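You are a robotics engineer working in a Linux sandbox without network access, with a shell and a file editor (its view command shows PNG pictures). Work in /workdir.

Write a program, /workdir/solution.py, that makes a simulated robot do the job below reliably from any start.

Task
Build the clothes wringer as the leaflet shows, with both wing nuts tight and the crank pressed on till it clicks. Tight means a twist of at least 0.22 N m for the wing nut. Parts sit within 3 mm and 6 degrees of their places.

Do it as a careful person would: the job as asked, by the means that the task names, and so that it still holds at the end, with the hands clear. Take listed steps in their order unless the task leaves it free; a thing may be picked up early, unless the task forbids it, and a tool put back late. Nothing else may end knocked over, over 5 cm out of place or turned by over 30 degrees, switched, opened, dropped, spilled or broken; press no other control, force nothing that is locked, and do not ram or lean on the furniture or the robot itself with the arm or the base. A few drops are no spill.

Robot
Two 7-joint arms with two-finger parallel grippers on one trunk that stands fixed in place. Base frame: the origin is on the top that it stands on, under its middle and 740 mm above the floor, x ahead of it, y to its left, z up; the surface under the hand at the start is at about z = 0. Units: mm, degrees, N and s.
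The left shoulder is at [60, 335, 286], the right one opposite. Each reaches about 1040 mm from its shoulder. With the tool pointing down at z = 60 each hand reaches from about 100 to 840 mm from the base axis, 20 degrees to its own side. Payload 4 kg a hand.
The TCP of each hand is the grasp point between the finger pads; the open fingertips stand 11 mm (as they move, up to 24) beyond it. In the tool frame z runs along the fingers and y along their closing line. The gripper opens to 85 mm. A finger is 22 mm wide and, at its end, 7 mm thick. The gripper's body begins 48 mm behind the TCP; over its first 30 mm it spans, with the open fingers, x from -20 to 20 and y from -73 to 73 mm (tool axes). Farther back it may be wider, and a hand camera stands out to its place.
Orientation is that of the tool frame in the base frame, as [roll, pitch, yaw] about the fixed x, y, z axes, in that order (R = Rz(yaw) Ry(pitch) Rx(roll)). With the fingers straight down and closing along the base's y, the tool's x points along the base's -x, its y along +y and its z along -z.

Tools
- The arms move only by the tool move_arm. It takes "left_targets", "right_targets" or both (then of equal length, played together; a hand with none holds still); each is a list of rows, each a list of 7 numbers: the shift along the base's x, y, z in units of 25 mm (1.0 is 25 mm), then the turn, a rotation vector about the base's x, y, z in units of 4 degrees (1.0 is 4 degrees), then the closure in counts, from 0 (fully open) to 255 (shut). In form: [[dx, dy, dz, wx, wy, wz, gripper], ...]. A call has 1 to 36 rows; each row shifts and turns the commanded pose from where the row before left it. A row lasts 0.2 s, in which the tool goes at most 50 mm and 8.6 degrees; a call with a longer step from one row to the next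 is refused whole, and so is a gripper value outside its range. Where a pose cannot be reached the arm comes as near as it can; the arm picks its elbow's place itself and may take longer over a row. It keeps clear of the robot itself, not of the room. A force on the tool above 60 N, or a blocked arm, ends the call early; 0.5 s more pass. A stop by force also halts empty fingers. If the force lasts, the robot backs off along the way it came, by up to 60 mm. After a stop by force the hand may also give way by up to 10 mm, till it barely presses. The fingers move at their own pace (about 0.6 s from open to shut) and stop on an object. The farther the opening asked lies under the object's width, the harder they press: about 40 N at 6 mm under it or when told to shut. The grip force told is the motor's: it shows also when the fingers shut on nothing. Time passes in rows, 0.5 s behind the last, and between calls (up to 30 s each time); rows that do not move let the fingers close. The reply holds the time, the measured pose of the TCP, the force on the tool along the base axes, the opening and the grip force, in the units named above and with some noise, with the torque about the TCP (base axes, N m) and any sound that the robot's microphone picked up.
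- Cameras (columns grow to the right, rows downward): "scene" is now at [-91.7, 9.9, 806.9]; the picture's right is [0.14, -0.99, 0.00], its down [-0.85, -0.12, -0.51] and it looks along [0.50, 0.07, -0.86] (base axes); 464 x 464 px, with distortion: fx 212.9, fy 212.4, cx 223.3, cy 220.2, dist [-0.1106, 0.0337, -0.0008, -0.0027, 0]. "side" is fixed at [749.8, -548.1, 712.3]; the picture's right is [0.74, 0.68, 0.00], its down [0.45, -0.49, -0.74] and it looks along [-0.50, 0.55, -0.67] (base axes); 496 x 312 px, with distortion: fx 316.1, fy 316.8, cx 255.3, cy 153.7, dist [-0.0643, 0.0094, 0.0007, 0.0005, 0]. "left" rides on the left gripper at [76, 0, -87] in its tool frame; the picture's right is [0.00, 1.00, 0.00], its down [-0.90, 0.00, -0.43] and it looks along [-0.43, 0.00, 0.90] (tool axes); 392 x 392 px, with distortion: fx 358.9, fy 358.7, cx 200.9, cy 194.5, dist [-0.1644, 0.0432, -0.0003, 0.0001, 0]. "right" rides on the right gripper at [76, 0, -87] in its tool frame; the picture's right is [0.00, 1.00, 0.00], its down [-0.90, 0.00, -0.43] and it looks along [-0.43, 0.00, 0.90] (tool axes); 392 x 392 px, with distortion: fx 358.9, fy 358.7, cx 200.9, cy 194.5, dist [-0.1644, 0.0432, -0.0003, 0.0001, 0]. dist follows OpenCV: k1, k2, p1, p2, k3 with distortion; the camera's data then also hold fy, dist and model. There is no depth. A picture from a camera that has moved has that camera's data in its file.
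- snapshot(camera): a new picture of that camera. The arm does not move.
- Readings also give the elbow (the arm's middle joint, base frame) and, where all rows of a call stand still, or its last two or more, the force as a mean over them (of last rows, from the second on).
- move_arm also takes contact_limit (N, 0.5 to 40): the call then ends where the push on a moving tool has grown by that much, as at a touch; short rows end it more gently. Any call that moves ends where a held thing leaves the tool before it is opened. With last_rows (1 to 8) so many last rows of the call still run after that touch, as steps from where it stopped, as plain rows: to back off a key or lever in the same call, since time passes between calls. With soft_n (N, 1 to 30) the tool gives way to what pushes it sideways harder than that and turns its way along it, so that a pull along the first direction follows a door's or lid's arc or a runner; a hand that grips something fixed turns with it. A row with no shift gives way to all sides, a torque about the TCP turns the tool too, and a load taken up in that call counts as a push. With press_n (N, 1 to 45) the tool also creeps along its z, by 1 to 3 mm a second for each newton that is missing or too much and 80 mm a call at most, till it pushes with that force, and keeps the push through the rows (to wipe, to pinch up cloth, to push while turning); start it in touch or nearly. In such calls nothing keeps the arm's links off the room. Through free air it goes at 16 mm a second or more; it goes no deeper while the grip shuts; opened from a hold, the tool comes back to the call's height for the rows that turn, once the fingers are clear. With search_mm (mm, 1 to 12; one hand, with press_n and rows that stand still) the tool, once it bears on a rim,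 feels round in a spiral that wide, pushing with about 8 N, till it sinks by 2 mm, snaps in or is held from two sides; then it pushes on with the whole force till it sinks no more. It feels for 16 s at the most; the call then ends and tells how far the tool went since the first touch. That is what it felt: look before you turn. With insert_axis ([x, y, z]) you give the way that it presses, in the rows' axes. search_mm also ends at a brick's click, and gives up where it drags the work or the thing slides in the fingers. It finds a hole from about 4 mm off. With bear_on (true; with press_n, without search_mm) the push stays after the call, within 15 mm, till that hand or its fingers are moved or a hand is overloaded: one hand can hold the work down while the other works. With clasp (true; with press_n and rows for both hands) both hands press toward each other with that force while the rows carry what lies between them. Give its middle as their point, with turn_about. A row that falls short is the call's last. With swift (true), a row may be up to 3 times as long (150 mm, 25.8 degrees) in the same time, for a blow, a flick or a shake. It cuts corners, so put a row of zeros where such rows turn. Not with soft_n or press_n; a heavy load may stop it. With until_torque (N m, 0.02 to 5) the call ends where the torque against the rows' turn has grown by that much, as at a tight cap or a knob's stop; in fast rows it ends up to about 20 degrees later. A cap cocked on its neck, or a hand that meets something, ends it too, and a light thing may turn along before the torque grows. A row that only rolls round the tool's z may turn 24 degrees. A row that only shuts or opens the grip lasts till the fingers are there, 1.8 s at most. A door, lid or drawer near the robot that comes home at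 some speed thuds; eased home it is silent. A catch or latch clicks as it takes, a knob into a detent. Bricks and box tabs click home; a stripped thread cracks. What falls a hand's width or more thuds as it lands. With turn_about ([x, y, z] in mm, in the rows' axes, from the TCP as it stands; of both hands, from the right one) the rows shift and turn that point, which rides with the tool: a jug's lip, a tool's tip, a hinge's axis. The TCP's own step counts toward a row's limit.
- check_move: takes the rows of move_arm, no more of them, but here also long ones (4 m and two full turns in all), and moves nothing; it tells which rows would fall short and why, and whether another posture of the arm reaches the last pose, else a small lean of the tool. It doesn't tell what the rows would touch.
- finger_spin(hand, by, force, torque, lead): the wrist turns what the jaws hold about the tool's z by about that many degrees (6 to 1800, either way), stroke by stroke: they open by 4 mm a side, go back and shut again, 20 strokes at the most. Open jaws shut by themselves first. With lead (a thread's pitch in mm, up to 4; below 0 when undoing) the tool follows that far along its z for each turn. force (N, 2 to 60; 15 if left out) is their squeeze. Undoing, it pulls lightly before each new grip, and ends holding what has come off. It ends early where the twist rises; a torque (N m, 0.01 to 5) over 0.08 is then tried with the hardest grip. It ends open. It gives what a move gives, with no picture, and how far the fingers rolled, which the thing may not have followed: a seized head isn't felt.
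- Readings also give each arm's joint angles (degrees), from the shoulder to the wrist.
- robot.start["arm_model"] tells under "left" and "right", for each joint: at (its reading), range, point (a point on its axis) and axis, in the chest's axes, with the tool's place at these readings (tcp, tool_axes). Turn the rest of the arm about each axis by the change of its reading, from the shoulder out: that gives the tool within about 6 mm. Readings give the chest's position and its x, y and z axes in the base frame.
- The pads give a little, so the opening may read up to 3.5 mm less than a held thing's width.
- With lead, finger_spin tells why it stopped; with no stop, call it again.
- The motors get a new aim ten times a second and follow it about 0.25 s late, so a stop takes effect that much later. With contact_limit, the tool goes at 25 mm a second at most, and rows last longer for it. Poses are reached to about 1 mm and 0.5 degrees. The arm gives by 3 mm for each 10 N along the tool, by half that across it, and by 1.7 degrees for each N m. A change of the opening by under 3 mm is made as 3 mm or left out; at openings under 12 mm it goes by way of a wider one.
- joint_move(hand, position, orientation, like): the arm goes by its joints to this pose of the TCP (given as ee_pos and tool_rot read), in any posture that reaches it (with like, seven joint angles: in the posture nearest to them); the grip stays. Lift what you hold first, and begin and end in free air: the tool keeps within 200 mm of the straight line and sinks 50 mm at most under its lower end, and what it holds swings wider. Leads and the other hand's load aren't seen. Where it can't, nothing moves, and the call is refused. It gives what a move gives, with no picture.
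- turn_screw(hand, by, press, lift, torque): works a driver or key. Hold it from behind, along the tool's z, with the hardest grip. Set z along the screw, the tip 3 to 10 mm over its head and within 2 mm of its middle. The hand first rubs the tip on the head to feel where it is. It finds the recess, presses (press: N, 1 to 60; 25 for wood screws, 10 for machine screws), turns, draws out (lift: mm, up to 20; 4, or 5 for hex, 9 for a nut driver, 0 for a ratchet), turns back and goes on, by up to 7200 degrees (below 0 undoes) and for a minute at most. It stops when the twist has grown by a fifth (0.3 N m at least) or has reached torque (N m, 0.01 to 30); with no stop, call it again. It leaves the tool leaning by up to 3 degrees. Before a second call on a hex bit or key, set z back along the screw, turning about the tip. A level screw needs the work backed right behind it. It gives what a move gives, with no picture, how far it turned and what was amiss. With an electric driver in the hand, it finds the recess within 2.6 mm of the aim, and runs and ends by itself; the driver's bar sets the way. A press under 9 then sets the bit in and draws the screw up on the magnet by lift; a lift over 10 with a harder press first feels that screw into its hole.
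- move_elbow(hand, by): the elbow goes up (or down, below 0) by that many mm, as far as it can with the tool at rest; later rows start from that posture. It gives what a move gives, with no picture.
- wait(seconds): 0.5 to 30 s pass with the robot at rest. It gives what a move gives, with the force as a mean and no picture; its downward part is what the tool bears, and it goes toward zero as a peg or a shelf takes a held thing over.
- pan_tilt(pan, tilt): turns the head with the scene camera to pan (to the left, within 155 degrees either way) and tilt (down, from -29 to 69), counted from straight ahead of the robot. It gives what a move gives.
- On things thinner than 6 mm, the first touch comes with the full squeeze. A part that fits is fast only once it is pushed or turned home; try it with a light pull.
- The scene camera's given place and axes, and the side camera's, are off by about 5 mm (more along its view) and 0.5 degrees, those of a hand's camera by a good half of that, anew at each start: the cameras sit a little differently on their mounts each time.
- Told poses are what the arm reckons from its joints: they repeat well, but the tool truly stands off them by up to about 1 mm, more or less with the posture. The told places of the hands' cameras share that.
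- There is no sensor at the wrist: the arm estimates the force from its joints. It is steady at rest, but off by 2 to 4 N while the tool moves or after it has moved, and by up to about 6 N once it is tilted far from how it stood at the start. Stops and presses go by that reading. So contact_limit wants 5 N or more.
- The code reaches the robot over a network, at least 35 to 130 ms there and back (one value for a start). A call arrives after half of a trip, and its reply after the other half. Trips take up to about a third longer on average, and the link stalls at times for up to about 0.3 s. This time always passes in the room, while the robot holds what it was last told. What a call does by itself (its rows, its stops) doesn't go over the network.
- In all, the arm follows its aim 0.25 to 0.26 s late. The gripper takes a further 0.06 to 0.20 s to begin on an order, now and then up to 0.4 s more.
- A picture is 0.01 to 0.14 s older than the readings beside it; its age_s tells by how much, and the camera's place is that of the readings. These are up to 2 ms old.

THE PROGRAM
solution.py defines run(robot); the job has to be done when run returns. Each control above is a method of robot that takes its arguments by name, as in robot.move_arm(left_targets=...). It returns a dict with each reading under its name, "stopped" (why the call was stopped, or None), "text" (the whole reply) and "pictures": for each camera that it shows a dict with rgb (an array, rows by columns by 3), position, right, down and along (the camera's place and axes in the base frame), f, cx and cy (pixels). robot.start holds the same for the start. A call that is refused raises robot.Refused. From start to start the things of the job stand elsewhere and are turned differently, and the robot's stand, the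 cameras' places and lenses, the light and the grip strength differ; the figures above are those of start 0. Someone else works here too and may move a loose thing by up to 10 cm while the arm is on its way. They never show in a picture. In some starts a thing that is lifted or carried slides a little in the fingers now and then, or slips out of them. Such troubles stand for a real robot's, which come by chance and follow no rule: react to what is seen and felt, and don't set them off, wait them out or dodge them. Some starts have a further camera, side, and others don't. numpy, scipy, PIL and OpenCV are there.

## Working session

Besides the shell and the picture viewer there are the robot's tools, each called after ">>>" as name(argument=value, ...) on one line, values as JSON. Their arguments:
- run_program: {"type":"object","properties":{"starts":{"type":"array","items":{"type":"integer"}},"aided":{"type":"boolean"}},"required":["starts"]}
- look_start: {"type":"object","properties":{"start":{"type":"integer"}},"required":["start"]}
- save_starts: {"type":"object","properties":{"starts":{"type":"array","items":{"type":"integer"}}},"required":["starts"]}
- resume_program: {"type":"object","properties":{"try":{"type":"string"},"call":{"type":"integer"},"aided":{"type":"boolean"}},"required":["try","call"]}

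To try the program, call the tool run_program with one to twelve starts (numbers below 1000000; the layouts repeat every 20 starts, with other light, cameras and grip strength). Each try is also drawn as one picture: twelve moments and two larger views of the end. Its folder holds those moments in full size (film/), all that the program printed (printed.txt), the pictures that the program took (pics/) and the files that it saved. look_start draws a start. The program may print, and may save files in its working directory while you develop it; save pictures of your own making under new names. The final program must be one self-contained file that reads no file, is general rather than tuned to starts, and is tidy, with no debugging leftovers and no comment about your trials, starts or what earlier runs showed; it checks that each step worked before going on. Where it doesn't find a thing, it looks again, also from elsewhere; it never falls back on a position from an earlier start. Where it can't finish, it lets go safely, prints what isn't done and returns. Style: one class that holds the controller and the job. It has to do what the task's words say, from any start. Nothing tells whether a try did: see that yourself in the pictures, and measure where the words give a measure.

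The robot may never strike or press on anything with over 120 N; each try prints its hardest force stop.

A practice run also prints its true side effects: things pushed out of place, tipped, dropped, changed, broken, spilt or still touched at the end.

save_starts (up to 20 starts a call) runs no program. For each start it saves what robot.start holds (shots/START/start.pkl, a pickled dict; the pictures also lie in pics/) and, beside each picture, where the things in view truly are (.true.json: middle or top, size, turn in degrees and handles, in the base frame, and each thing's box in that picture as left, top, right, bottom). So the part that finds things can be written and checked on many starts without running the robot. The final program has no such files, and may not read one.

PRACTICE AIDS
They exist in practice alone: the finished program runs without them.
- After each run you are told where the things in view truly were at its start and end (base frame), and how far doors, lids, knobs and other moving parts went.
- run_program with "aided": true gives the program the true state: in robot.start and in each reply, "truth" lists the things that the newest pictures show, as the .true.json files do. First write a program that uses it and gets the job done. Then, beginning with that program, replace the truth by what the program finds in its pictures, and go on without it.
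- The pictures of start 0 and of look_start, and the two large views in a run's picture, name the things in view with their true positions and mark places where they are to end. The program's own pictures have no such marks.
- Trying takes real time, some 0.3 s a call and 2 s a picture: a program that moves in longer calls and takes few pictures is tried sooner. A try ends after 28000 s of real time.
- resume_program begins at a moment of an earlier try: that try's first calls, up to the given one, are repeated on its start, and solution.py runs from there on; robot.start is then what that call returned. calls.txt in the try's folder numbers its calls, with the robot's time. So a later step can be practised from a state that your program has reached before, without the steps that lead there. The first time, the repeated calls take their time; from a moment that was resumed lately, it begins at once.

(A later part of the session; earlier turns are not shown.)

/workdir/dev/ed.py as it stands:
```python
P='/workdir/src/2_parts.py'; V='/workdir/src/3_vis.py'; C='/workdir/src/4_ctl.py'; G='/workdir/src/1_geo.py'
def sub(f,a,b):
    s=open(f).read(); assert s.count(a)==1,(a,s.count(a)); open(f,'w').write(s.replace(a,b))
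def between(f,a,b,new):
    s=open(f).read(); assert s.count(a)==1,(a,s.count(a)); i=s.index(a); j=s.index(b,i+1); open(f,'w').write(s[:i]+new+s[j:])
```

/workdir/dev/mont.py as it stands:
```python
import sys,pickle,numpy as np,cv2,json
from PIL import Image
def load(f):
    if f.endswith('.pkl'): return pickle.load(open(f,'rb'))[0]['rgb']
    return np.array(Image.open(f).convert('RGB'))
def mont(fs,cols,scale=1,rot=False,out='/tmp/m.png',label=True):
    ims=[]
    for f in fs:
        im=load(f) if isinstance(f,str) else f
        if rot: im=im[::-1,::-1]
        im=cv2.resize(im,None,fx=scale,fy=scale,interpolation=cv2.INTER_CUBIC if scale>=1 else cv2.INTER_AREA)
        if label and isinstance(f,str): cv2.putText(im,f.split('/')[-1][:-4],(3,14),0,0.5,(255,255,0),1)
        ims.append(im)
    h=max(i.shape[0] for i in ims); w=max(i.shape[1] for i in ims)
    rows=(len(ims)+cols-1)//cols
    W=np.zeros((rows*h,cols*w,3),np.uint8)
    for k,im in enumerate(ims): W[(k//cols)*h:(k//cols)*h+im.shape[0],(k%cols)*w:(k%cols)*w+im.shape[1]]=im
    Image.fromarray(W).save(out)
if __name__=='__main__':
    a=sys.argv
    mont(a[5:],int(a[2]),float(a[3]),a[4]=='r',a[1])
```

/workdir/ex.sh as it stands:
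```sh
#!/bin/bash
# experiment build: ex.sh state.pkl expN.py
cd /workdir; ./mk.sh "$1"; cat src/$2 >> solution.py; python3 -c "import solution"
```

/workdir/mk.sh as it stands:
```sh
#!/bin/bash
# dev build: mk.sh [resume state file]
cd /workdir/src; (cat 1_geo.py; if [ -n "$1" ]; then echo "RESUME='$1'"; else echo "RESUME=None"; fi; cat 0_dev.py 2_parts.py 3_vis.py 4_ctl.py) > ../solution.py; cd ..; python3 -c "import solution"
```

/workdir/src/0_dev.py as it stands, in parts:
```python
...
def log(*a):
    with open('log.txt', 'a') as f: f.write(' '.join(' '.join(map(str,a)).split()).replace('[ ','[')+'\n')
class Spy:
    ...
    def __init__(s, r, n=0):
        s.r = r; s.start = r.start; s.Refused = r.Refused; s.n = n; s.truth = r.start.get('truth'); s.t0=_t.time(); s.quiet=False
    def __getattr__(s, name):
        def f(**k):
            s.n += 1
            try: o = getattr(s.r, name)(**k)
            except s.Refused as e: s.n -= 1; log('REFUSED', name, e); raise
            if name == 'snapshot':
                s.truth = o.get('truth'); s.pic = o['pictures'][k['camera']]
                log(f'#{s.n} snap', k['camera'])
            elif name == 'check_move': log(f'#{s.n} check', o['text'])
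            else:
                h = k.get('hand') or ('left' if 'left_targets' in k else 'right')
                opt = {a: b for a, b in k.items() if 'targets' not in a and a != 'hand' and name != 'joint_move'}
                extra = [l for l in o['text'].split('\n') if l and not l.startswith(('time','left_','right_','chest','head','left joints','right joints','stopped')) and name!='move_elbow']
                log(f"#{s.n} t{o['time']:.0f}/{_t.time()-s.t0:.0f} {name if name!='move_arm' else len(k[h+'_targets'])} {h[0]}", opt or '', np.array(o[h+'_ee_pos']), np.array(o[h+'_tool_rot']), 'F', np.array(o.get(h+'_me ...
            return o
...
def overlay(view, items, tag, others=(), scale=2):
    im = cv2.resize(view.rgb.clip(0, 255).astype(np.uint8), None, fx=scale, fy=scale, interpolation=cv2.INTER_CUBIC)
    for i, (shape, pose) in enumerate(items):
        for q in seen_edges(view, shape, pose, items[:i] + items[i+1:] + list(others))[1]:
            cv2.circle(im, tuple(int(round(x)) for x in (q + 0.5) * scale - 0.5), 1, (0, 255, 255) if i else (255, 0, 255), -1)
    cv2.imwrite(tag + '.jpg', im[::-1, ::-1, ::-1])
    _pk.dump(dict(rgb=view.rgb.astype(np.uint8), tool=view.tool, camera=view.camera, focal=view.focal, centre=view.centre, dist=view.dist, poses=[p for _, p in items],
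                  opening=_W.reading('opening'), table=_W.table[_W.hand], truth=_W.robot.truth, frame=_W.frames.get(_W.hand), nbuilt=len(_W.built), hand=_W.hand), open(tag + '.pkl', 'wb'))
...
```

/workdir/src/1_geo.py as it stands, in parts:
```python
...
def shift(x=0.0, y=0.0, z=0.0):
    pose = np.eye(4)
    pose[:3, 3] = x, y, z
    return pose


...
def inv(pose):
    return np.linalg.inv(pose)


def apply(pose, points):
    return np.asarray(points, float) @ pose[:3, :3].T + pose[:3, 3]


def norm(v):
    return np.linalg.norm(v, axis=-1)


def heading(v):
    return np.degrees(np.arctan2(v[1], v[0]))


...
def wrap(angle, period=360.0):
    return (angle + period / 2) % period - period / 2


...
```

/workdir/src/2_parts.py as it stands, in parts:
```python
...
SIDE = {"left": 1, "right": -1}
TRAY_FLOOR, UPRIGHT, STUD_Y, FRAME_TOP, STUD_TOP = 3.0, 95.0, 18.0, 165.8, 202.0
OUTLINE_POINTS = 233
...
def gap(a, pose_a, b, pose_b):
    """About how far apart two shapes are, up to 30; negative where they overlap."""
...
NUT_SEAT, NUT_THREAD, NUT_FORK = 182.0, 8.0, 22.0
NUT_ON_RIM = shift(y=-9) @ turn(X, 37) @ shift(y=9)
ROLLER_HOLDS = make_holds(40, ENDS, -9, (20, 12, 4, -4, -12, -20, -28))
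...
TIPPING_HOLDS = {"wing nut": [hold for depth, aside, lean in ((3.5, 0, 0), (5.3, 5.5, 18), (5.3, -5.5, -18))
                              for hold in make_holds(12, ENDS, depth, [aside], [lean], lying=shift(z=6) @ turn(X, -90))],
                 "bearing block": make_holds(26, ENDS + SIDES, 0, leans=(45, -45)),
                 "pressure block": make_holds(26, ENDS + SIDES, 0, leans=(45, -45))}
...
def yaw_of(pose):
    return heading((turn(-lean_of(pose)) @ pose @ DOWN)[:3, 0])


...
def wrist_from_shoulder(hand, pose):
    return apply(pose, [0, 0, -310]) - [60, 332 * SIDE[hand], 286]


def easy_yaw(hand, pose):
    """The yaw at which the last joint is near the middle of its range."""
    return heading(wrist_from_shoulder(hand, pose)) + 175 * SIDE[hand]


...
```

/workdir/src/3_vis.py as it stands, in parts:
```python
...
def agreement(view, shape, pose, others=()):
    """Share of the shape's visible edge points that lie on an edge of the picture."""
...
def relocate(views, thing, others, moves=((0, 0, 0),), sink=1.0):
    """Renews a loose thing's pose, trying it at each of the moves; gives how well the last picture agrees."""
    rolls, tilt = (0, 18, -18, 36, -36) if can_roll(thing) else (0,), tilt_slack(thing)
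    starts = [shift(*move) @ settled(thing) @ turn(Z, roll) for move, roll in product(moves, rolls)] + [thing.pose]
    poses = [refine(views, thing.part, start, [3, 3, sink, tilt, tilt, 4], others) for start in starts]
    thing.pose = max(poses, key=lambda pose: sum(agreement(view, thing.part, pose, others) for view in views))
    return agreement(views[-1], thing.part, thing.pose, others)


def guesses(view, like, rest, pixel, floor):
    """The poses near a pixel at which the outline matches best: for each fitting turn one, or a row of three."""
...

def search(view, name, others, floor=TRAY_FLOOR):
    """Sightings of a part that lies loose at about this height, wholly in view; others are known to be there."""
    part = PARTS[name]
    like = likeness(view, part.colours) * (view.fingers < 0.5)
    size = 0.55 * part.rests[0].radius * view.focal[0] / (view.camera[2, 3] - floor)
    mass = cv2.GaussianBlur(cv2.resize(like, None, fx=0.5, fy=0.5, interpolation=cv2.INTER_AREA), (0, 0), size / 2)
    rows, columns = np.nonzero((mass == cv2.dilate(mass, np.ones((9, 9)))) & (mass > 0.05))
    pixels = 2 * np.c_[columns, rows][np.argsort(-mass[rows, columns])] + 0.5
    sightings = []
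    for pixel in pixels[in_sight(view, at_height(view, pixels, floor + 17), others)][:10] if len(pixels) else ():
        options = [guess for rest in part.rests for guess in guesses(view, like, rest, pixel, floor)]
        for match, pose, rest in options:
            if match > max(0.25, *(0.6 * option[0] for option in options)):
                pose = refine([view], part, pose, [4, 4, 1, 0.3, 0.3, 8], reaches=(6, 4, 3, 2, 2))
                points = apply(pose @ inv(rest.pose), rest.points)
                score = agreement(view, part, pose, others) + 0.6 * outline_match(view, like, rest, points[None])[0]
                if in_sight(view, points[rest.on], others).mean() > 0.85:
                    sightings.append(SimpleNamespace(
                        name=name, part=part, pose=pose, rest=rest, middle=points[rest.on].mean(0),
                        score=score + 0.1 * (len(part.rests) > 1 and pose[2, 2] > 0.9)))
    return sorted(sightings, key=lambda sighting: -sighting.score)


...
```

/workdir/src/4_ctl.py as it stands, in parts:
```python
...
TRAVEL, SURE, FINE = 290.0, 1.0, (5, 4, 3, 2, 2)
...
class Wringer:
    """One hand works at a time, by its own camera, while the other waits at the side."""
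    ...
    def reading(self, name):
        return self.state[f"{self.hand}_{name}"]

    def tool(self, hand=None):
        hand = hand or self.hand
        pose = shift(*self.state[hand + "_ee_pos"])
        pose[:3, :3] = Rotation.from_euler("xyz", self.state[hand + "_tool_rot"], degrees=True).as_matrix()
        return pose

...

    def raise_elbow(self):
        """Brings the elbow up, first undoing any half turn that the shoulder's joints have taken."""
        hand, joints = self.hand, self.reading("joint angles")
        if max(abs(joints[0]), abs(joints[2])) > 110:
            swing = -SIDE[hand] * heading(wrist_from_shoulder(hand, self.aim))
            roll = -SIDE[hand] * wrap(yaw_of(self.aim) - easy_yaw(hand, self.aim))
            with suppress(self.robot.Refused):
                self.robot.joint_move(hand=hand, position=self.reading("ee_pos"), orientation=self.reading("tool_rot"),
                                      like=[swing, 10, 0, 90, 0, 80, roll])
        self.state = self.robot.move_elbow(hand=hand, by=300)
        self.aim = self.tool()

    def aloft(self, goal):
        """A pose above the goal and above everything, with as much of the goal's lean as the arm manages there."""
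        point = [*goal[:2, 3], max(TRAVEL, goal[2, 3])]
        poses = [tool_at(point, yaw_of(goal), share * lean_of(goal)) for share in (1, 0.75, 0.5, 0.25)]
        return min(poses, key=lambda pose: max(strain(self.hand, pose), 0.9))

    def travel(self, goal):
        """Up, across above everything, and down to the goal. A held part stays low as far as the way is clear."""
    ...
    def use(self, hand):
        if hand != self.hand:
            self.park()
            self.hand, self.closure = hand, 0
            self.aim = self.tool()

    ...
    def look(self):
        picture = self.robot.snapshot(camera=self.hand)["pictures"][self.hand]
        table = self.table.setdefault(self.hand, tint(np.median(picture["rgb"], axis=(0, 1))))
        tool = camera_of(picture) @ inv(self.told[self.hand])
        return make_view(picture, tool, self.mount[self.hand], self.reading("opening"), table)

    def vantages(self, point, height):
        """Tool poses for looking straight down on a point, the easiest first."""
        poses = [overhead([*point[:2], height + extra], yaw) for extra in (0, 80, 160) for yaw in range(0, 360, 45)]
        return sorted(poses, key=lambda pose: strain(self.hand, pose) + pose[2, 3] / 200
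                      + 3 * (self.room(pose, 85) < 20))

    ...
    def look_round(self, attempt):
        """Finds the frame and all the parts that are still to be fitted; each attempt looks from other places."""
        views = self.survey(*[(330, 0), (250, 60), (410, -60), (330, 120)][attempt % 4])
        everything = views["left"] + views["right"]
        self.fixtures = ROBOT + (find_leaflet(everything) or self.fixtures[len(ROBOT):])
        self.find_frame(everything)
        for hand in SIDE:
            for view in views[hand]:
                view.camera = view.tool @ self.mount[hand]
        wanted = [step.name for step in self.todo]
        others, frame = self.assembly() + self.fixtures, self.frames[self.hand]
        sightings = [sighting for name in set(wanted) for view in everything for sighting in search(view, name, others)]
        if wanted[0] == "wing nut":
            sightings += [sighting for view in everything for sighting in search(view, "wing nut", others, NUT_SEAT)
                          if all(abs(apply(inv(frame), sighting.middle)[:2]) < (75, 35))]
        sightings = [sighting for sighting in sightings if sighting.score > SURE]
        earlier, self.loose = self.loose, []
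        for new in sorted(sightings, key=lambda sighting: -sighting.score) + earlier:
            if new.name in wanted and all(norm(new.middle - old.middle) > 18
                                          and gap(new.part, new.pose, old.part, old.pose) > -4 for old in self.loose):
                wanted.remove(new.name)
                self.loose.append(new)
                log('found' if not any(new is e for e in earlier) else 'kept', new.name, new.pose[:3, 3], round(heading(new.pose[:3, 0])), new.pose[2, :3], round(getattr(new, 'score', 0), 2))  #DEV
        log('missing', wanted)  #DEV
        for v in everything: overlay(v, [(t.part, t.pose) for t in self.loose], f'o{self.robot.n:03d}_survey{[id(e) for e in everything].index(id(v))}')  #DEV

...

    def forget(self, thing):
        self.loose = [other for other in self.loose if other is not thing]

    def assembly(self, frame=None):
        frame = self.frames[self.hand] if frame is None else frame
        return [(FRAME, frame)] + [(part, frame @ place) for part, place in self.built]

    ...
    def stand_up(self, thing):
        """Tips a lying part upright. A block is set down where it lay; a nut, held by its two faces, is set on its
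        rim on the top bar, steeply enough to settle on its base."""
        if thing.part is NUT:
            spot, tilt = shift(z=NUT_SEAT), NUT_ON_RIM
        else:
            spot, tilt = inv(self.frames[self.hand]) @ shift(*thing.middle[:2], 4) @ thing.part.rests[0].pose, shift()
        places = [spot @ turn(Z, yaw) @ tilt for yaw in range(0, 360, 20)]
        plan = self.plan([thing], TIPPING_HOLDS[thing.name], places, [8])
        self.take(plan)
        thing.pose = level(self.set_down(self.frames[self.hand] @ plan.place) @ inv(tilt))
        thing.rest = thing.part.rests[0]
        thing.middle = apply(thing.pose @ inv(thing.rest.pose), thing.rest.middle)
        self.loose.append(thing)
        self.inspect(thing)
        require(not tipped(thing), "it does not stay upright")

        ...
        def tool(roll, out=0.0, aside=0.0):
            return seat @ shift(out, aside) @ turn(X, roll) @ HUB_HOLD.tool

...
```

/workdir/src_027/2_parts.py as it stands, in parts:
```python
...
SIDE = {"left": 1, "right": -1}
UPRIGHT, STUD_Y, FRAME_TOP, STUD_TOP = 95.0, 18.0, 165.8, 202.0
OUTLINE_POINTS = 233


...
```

>>> resume_program(try="028_start32", call=81)

```text
start 32: the program ran to its end; ended at 145 s after 17 calls; force stops 0; side effects: wr bar is still touched; picture: runs/029_start32/film.png
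truly, at the start (base frame, mm): wringer frame middle [424.0, 120.0, 101.0], turned -167.0 degrees; drip pan middle [330.0, 293.0, 15.0], turned 0.0 degrees; bearing block middle [237.0, -205.0, 15.0], turned -90.0 degrees; pressure block middle [361.0, -205.0, 18.0], turned -90.0 degrees; bearing block middle [303.0, -186.0, 15.0], turned -154.0 degrees; pressure block middle [423.0, -205.0, 18.0], turned -90.0 degrees; crank roller middle [330.0, 441.0, 24.0], turned -90.0 degrees; top roller middle [315.0, 371.0, 24.0], turned -90.0 degrees; leaf spring middle [330.0, -269.0, 13.0], turned 0.0 degrees; top bar middle [330.0, -351.0, 12.0], turned 0.0 degrees; wing nut middle [227.0, 160.0, 16.0], turned 0.0 degrees; wing nut middle [203.0, 85.0, 13.0], turned -162.0 degrees; wringer crank middle [228.0, -9.0, 17.0], turned 0.0 degrees; wringer leaflet middle [589.0, -205.0, 133.0], turned -91.0 degrees; wringer tray middle [330.0, -285.0, 7.0], turned -90.0 degrees; crank tray middle [227.0, 60.0, 8.0], turned -90.0 degrees
truly, at the end (base frame, mm): wringer frame middle [424.0, 120.0, 101.0], turned -167.0 degrees; drip pan middle [330.0, 293.0, 15.0], turned 0.0 degrees; bearing block middle [237.0, -205.0, 15.0], turned -90.0 degrees; pressure block middle [361.0, -205.0, 18.0], turned -90.0 degrees; bearing block middle [303.0, -186.0, 15.0], turned -154.0 degrees; pressure block middle [423.0, -205.0, 18.0], turned -90.0 degrees; crank roller middle [330.0, 441.0, 24.0], turned -90.0 degrees; top roller middle [315.0, 371.0, 24.0], turned -90.0 degrees; leaf spring middle [330.0, -269.0, 13.0], turned 0.0 degrees; top bar middle [430.0, -27.0, 365.0], turned 162.0 degrees; wing nut middle [227.0, 160.0, 16.0], turned 0.0 degrees; wing nut middle [203.0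, 85.0, 13.0], turned -162.0 degrees; wringer crank middle [228.0, -9.0, 17.0], turned 0.0 degrees; wringer leaflet middle [589.0, -205.0, 133.0], turned -91.0 degrees; roller tray middle [330.0, 365.0, 7.0], turned -90.0 degrees; crank tray middle [227.0, 60.0, 8.0], turned -90.0 degrees
[175.4, -44.3, 90.3, 89.2, 51.0, 87.9, 76.4] [410.7, -18.0, 290.4]
0 [42, 10, 0, 90, 0, 80, 40] it found no way there; nothing moved
0 [42, 30, 0, 90, 0, 80, -40] it found no way there; nothing moved
ok 0 None [175.4, -44.3, 90.3, 89.2, 51.0, 87.9, 76.4]
[175.4, -38.6, 93.2, 82.9, 45.0, 90.3, 82.7] [411.5, -19.9, 334.7]
1 [42, 10, 0, 90, 0, 80, 40] it found no way there; nothing moved
1 [42, 30, 0, 90, 0, 80, -40] it found no way there; nothing moved
ok 1 None [175.5, -39.6, 91.7, 82.9, 46.2, 91.3, 81.8]
[175.2, -40.7, 88.6, 81.0, 47.4, 94.3, 81.4] [412.5, -20.9, 348.2]
2 [42, 10, 0, 90, 0, 80, 40] it found no way there; nothing moved
2 [42, 30, 0, 90, 0, 80, -40] it found no way there; nothing moved
ok 2 None [175.2, -40.7, 88.6, 81.0, 47.4, 94.2, 81.4]
[175.7, -36.1, 94.0, 78.0, 42.4, 93.3, 86.3] [413.2, -21.0, 366.6]
3 [42, 10, 0, 90, 0, 80, 40] it found no way there; nothing moved
3 [42, 30, 0, 90, 0, 80, -40] it found no way there; nothing moved
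ok 3 None [175.8, -35.9, 94.5, 77.7, 42.0, 93.3, 86.8]
[175.1, -35.8, 92.3, 76.2, 42.5, 95.1, 86.9] [413.6, -22.7, 381.6]
```

```bash
cd /workdir && grep -h "move_elbow" runs/027*/log.txt | sed 's/.* j \[ *\([-0-9]*\) .*/\1/' | python3 -c "
import sys,numpy as np
v=np.abs([int(x) for x in sys.stdin]); print(len(v),[(t,int((v>t).sum())) for t in (40,50,60,70,80,90,100,110)])"; grep -h -A1 "joint_move" runs/02[78]*/log.txt | grep -v '^--' | sed 's/.*\(joint_move\|move_elbow\).* j \[ *\([-0-9]*\) .*/\2/' | paste - - | tr '\t\n' '> '; echo; grep -h -B1 "joint_move" runs/02[78]*/log.txt | grep -v '^--' | sed 's/^#[0-9]* t\([0-9]*\).* F \(\[[^]]*\]\).* j \[ *\([-0-9]*\) .*/\1 \3/' | paste - - | awk '{printf "%s->%s(%ds) ", $2,$4,$3-$1}'
```

```text
893 [(40, 183), (50, 132), (60, 95), (70, 71), (80, 49), (90, 44), (100, 40), (110, 34)]
-16>-16 -7>-7 -24>-24 -17>-17 -20>-20 28>9 -16>-16 -6>-6 -6>-6 86>86 23>23 26>26 -13>-13 -110>-110 1>1 -6>-6 22>22 -18>-18 -7>-7 -8>-8 -19>-19 -11>-11 -18>-18 -18>-18 -18>-18 -16>-16 -6>-6 -17>-17 -11>-11 24>24 -17>-17 22>22 -6>-6 24>24 -6>-6 -12>-12 88>88 -13>-13 23>23 -26>-26 -14>-14 29>18 23>23 -45>-45 23>23 -48>-48 22>22 -5>-5 -12>-12 
-143->-16(6s) 140->-7(7s) -144->-24(7s) -129->-17(6s) -114->-20(5s) 28->28(1s) -124->-16(6s) 140->-6(8s) 140->-6(8s) 129->86(7s) 120->23(5s) 125->26(5s) -116->-13(5s) -144->-110(7s) -136->1(7s) 140->-6(7s) 120->22(5s) -123->-18(6s) 140->-7(7s) -78->-8(4s) -131->-19(7s) -129->-11(6s) -122->-18(6s) -129->-18(6s) -122->-18(6s) -129->-16(6s) -128->-6(6s) -123->-17(7s) -120->-11(6s) 123->24(5s) -125->-17(6s) 120->22(5s) 140->-6(7s) 120->24(5s) 140->-6(8s) 136->-12(7s) 139->88(8s) 110->-13(7s) 120->23(5s) -94->-26(5s) -145->-14(7s) 44->29(1s) 120->23(5s) -106->-45(5s) 127->23(5s) -140->-48(8s) 124->22(5s) -123->-5(6s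) -129->-12(6s) 
```

```bash
cd /workdir && cat > /tmp/e.py <<'E'
exec(open('/workdir/dev/ed.py').read())
between(C,'    def raise_elbow(self):','    def aloft(','''    def raise_elbow(self):
        """Brings the elbow up, and undoes any half turn that the shoulder's joints have taken against each other."""
        hand = self.hand
        self.state = self.robot.move_elbow(hand=hand, by=300)
        joints = self.reading("joint angles")
        if abs(joints[0]) > 110 or abs(joints[2]) > 70:
            swing = -SIDE[hand] * heading(wrist_from_shoulder(hand, self.aim))
            roll = -SIDE[hand] * wrap(yaw_of(self.aim) - easy_yaw(hand, self.aim))
            with suppress(self.robot.Refused):
                self.state = self.robot.joint_move(hand=hand, position=self.reading("ee_pos"),
                                                   orientation=self.reading("tool_rot"), like=[swing, 10, 0, 90, 0, 80, roll])
        self.aim = self.tool()

''')
sub(V,'''    return agreement(views[-1], thing.part, thing.pose, others)


def guesses''','''    if len(views) > 1 and thing.name in TIPPING_HOLDS:
        errors = FLOORS - apply(thing.pose, thing.part.corners)[:, 2].min()
        weights, sight = np.exp(-errors ** 2 / 2), (views[-1].camera - thing.pose)[:3, 3]
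        thing.pose = shift(*sight / sight[2] * 0.8 * (errors @ weights) / (weights.sum() + 0.02)) @ thing.pose
    return agreement(views[-1], thing.part, thing.pose, others)


def guesses''')
sub(V,'''    """Renews a loose thing's pose, trying it at each of the moves; gives how well the last picture agrees."""''','''    """Renews a loose thing's pose, trying it at each of the moves; gives how well the last picture agrees.
    A small thing's height shows poorly, so it is drawn toward the nearest floor."""''')
sub(P,"NUT_ON_RIM = ","FLOORS = np.array([0.0, 4.0, NUT_SEAT])\nNUT_ON_RIM = ")
E
python3 /tmp/e.py; ./mk.sh; awk '/TROUBLE/{f=1} f' runs/028_start45/log.txt | grep -E "found wing|kept|missing"; ls runs/028_start45/*survey*jpg | tail -5; python3 dev/mont.py /tmp/m.png 3 0.6 n $(ls runs/028_start45/*survey*jpg | tail -5)
```

```text
found wing nut [259.41 88.48 3.04] -57 [-0. 0. 1.] 1.4
found wing nut [186.79 199.83 2.99] 4 [0. 0. 1.] 1.37
missing []
runs/028_start45/o148_survey0.jpg
runs/028_start45/o148_survey1.jpg
runs/028_start45/o148_survey2.jpg
runs/028_start45/o148_survey3.jpg
runs/028_start45/o148_survey4.jpg
```

View /tmp/m.png

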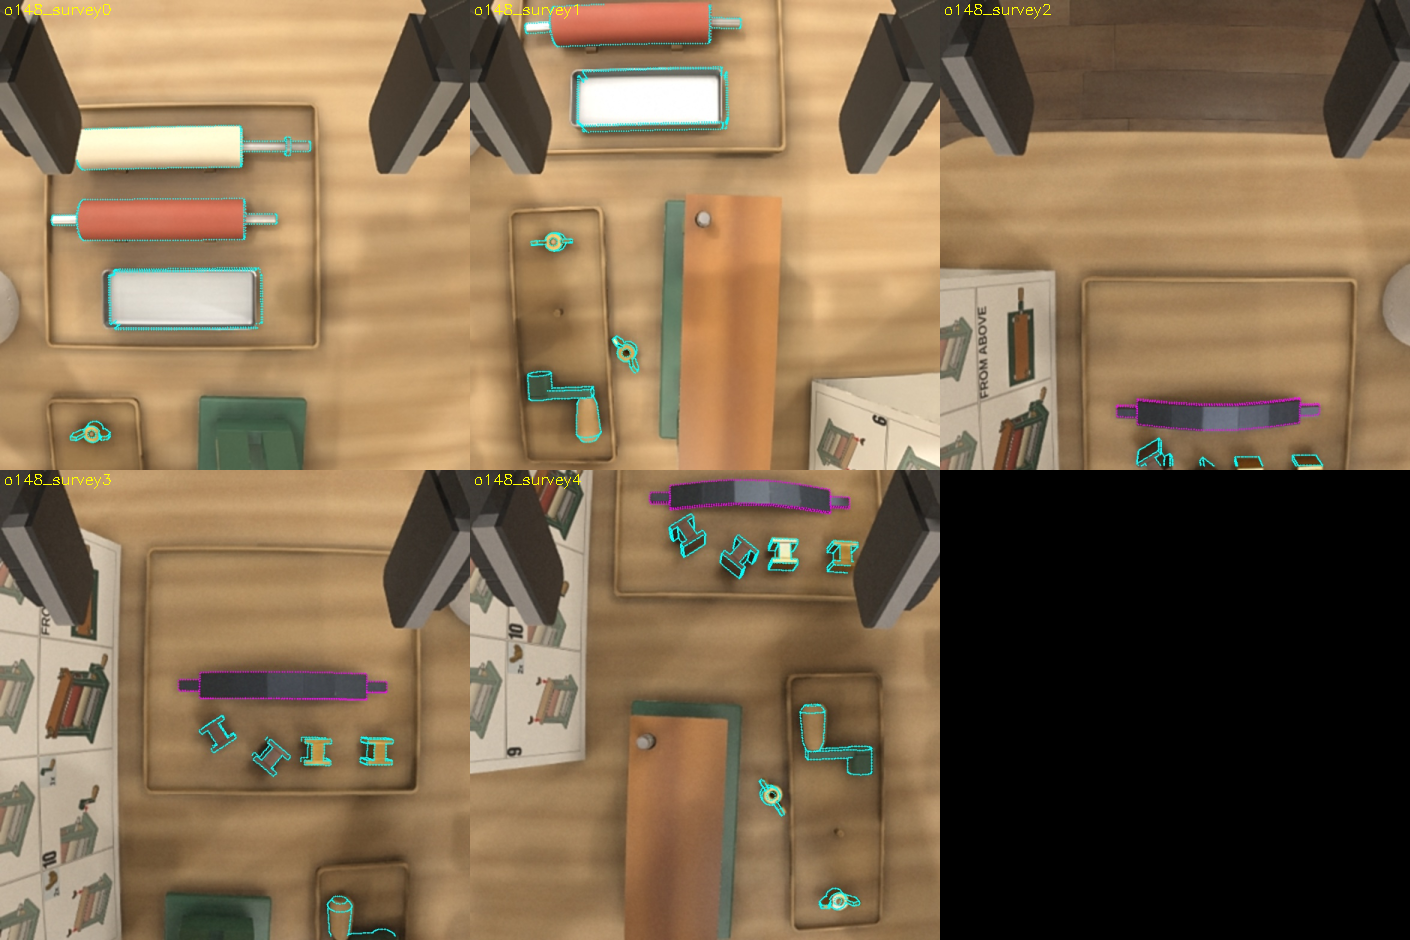

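```bash
cd /workdir && python3 - <<'E'
import re,glob
for f in sorted(glob.glob('runs/02[2-8]*/log.txt')):
    name=None; out=[]; g=None
    for l in open(f):
        if l.startswith('plan'): name=re.match(r'plan ([a-z ]+) \d',l)[1]
        m=re.search(r' o ([\d.]+) ([\d.]+)',l)
        if m and float(m[2])>8: g=m[2]
        if l.startswith('watch SLID'): out.append(f'{name} slid {l.split()[2]} ({g}N)')
        elif l.startswith('watch') and float(l.split()[1])>1.5 and float(l.split()[3])>float(l.split()[2])+0.04: out.append(f'{name} ?{l.split()[1:4]}')
        if 'slipped out' in l and l.startswith('TROUBLE'): out.append(f'{name} DROP ({g}N)')
    print(f[5:-8],out)
E
```

```text
022_start3 []Traceback (most recent call last):
  File "<stdin>", line 9, in <module>
ValueError: could not convert string to float: '[0.07'
```

```bash
cd /workdir && python3 - <<'E'
import re,glob
for f in sorted(glob.glob('runs/02[2-8]*/log.txt')):
    name=None; out=[]; g=None; n=0
    for l in open(f):
        if l.startswith('plan'): name=re.match(r'plan ([a-z ]+) \d',l)[1]
        n+=l.startswith('held')
        m=re.search(r' o ([\d.]+) ([\d.]+)',l)
        if m and float(m[2])>8: g=m[2]
        if l.startswith('watch SLID'): out.append(f'{name} slid {l.split()[2]} ({g}N)')
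        elif l.startswith('watch') and '[' not in l.split()[1] and float(l.split()[1])>1.5 and float(l.split()[3])>float(l.split()[2])+0.04: out.append(f'{name} ?{l.split()[1:4]}')
        if 'slipped out' in l and l.startswith('TROUBLE'): out.append(f'{name} DROP ({g}N)')
    print(f[5:-8],n,out)
E
grep -h "^watch" runs/023*/log.txt | awk '{print}' | head -3 | cut -c1-200
```

```text
022_start3 0 []
023_start12 12 ['pressure block DROP (28.8N)']
023_start26 13 ['bearing block DROP (27.6N)', 'bearing block DROP (27.0N)', 'leaf spring DROP (27.8N)']
023_start3 11 []
023_start9 10 []
024_start9 0 []
025_start9 0 []
026_start9 3 []
027_start20 16 []
027_start24 10 ['bearing block slid 4.51 (27.6N)', "crank roller ?['4.18', '0.73', '0.86']", 'top roller slid 1.9 (29.6N)', 'pressure block slid 3.35 (24.3N)', 'pressure block slid 1.54 (24.4N)', 'leaf spring slid 5.37 (31.2N)']
027_start30 13 ['top roller slid 2.16 (31.7N)', 'pressure block slid 2.18 (33.1N)', 'crank slid 6.3 (32.6N)']
027_start32 10 []
027_start36 10 []
027_start38 11 ['bearing block DROP (24.4N)', 'crank roller slid 1.42 (26.8N)']
027_start45 7 ['pressure block DROP (27.7N)']
027_start66 11 []
028_start19 3 []
028_start24 3 ['top bar slid 4.76 (30.3N)']
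028_start3 3 []
028_start32 4 []
028_start36 3 []
028_start38 3 []
028_start45 3 ['wing nut DROP (22.9N)']
028_start9 3 ['top bar slid 6.13 (36.3N)']
watch [0.07 0.13 -0.03 -0.09 -0.16 -0.36] 0.53 0.73 TRUE [440.0, 51.0, 272.0] y14.0 t0 d[-1.1 0.01 -0.15]
watch [0.31 0.09 -0.53 -0.56 -0.67 -0.38] 0.99 0.65 TRUE [425.0, 120.0, 41.0] y14.0 t0 d[-1.05 -0.41 -0.37]
watch [0.17 -0.06 0.24 -0.2 -0.49 0.48] 0.32 0.8 TRUE [315.0, 165.0, 266.0] y-168.0 t0 d[-0.34 0.92 2.08]
```

```bash
cd /workdir && cat > /tmp/e.py <<'E'
exec(open('/workdir/dev/ed.py').read())
between(C,'''        wanted = [step.name for step in self.todo]
''','''    def forget(self''','''        wanted, earlier, self.loose = [step.name for step in self.todo], self.loose, []
        for floor in (*FLOORS, None):
            sightings = earlier if floor is None else sorted(
                (sighting for name in set(wanted) for view in everything for sighting in self.spot(view, name, floor)
                 if sighting.score > SURE), key=lambda sighting: -sighting.score)
            for new in sightings:
                if new.name in wanted and all(norm(new.middle - old.middle) > 18
                                              and gap(new.part, new.pose, old.part, old.pose) > -4 for old in self.loose):
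                    wanted.remove(new.name)
                    self.loose.append(new)
                    log('found' if floor else 'kept', new.name, new.pose[:3, 3], round(heading(new.pose[:3, 0])), new.pose[2, :3], round(getattr(new, 'score', 0), 2))  #DEV
        log('missing', wanted, [(t['name'], t['centre'], t['yaw'], t['tilt']) for t in self.robot.seen.values() if t['name'].replace('wringer ', '') in wanted])  #DEV
        for v in everything: overlay(v, [(t.part, t.pose) for t in self.loose], f'o{self.robot.n:03d}_survey{[id(e) for e in everything].index(id(v))}')  #DEV

    def spot(self, view, name, floor):
        """Sightings of a loose part on one of the floors: the table and its trays, the frame's foot or the top bar."""
        def borne(sighting):
            x, y = abs(apply(inv(self.frames[self.hand]), sighting.middle)[:2])
            return x < 75 and y < 32 if floor == ON_BAR else (x < 122 and y < 55) == (floor == ON_FOOT)

        if floor == ON_BAR and any(step.name == "top bar" for step in self.todo):
            return []
        return list(filter(borne, search(view, name, self.assembly() + self.fixtures, floor)))

    def inspect(self, thing):
        """Renews the pose of a loose part from a near picture."""
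        self.use("left" if thing.middle[1] > 0 else "right")
        floors = FLOORS[2:] if thing.middle[2] > FRAME_TOP else FLOORS[:2]
        for pose in self.vantages(thing.middle, floors[0] + 187 + 1.4 * thing.rest.radius)[:2]:
            self.travel(pose)
            view = self.look()
            for floor in floors:
                sightings = [sighting for sighting in self.spot(view, thing.name, floor)
                             if sighting.score > SURE - 0.1 and norm(sighting.middle - thing.middle) < 25]
                log('inspect', thing.name, [(round(s.score, 2), s.pose[:3, 3], round(heading(s.pose[:3, 0])), s.pose[2, :3]) for s in sightings[:3]])  #DEV
                overlay(view, [(s.part, s.pose) for s in sightings[:1]], f'o{self.robot.n:03d}_inspect')  #DEV
                if sightings:
                    return vars(thing).update(vars(sightings[0]))
        self.forget(thing)
        raise RuntimeError("it is no longer where it was")

''')
sub(P,"FLOORS = np.array([0.0, 4.0, NUT_SEAT])\n","")
sub(P,"TRAY_FLOOR, UPRIGHT, STUD_Y, FRAME_TOP, STUD_TOP = 3.0, 95.0, 18.0, 165.8, 202.0","UPRIGHT, STUD_Y, FRAME_TOP, STUD_TOP = 95.0, 18.0, 165.8, 202.0\nON_TABLE, ON_FOOT, ON_BAR = FLOORS = 3.0, 14.0, 182.0\nLEVELS = np.array([0.0, 4.0, 11.5, 16.8, ON_BAR])  # table, tray, the frame's foot, drip pan, top bar")
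sub(V,"floor=TRAY_FLOOR","floor=ON_TABLE")
sub(V,"errors = FLOORS - apply","errors = LEVELS - apply")
sub(C,'''            spot, tilt = inv(self.frames[self.hand]) @ shift(*thing.middle[:2], 4) @ thing.part.rests[0].pose, shift()
''','''            under = shift(*thing.middle[:2], (thing.pose - thing.rest.pose)[2, 3])
            spot, tilt = inv(self.frames[self.hand]) @ under @ thing.part.rests[0].pose, shift()
''')
D='/workdir/src/0_dev.py'
sub(D,"s.quiet=False","s.quiet=False; s.seen={}; s.fuse=None")
sub(D,"                log(f'#{s.n} snap', k['camera'])","                for t in s.truth or []: s.seen[t['name'], tuple(np.round(np.array(t['centre'])/15))] = t\n                log(f'#{s.n} snap', k['camera'])")
sub(D,"            s.n += 1\n","""            s.n += 1
            if name == 'move_arm' and s.fuse is not None and _W.load and 'contact_limit' not in k:
                rows = k[_W.hand + '_targets']
                if s.fuse < len(rows):
                    del rows[s.fuse + 4:]
                    for r in rows[s.fuse:]: r[6] = max(r[6] - 50, 0)
                    rows.append([0] * 6 + [rows[-1][6]]); del rows[36:]; s.fuse = None; s.seen = {}; log('INJECTED DROP')
                else: s.fuse -= len(rows)
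""")
E
python3 /tmp/e.py; cat > src/exp8.py <<'E'


_take, _rng, _done = Wringer.take, None, set()
def take(self, plan):
    global _rng
    _rng = _rng or np.random.default_rng(int(abs(self.robot.start['right_ee_pos'][0] * 1000 + self.robot.start['left_ee_pos'][1] * 77)))
    self.robot.fuse = None
    _take(self, plan)
    if len(self.built) not in _done and _rng.random() < P_DROP:
        self.robot.fuse = int(_rng.integers(0, 30))
    _done.add(len(self.built))
Wringer.take = take
_lg = Wringer.let_go
def let_go(self):
    self.robot.fuse = None
    return _lg(self)
Wringer.let_go = let_go
P_DROP = 0.3
E
./ex.sh "" exp8.py; cp -r src src_030
```

```text
(no output)
```

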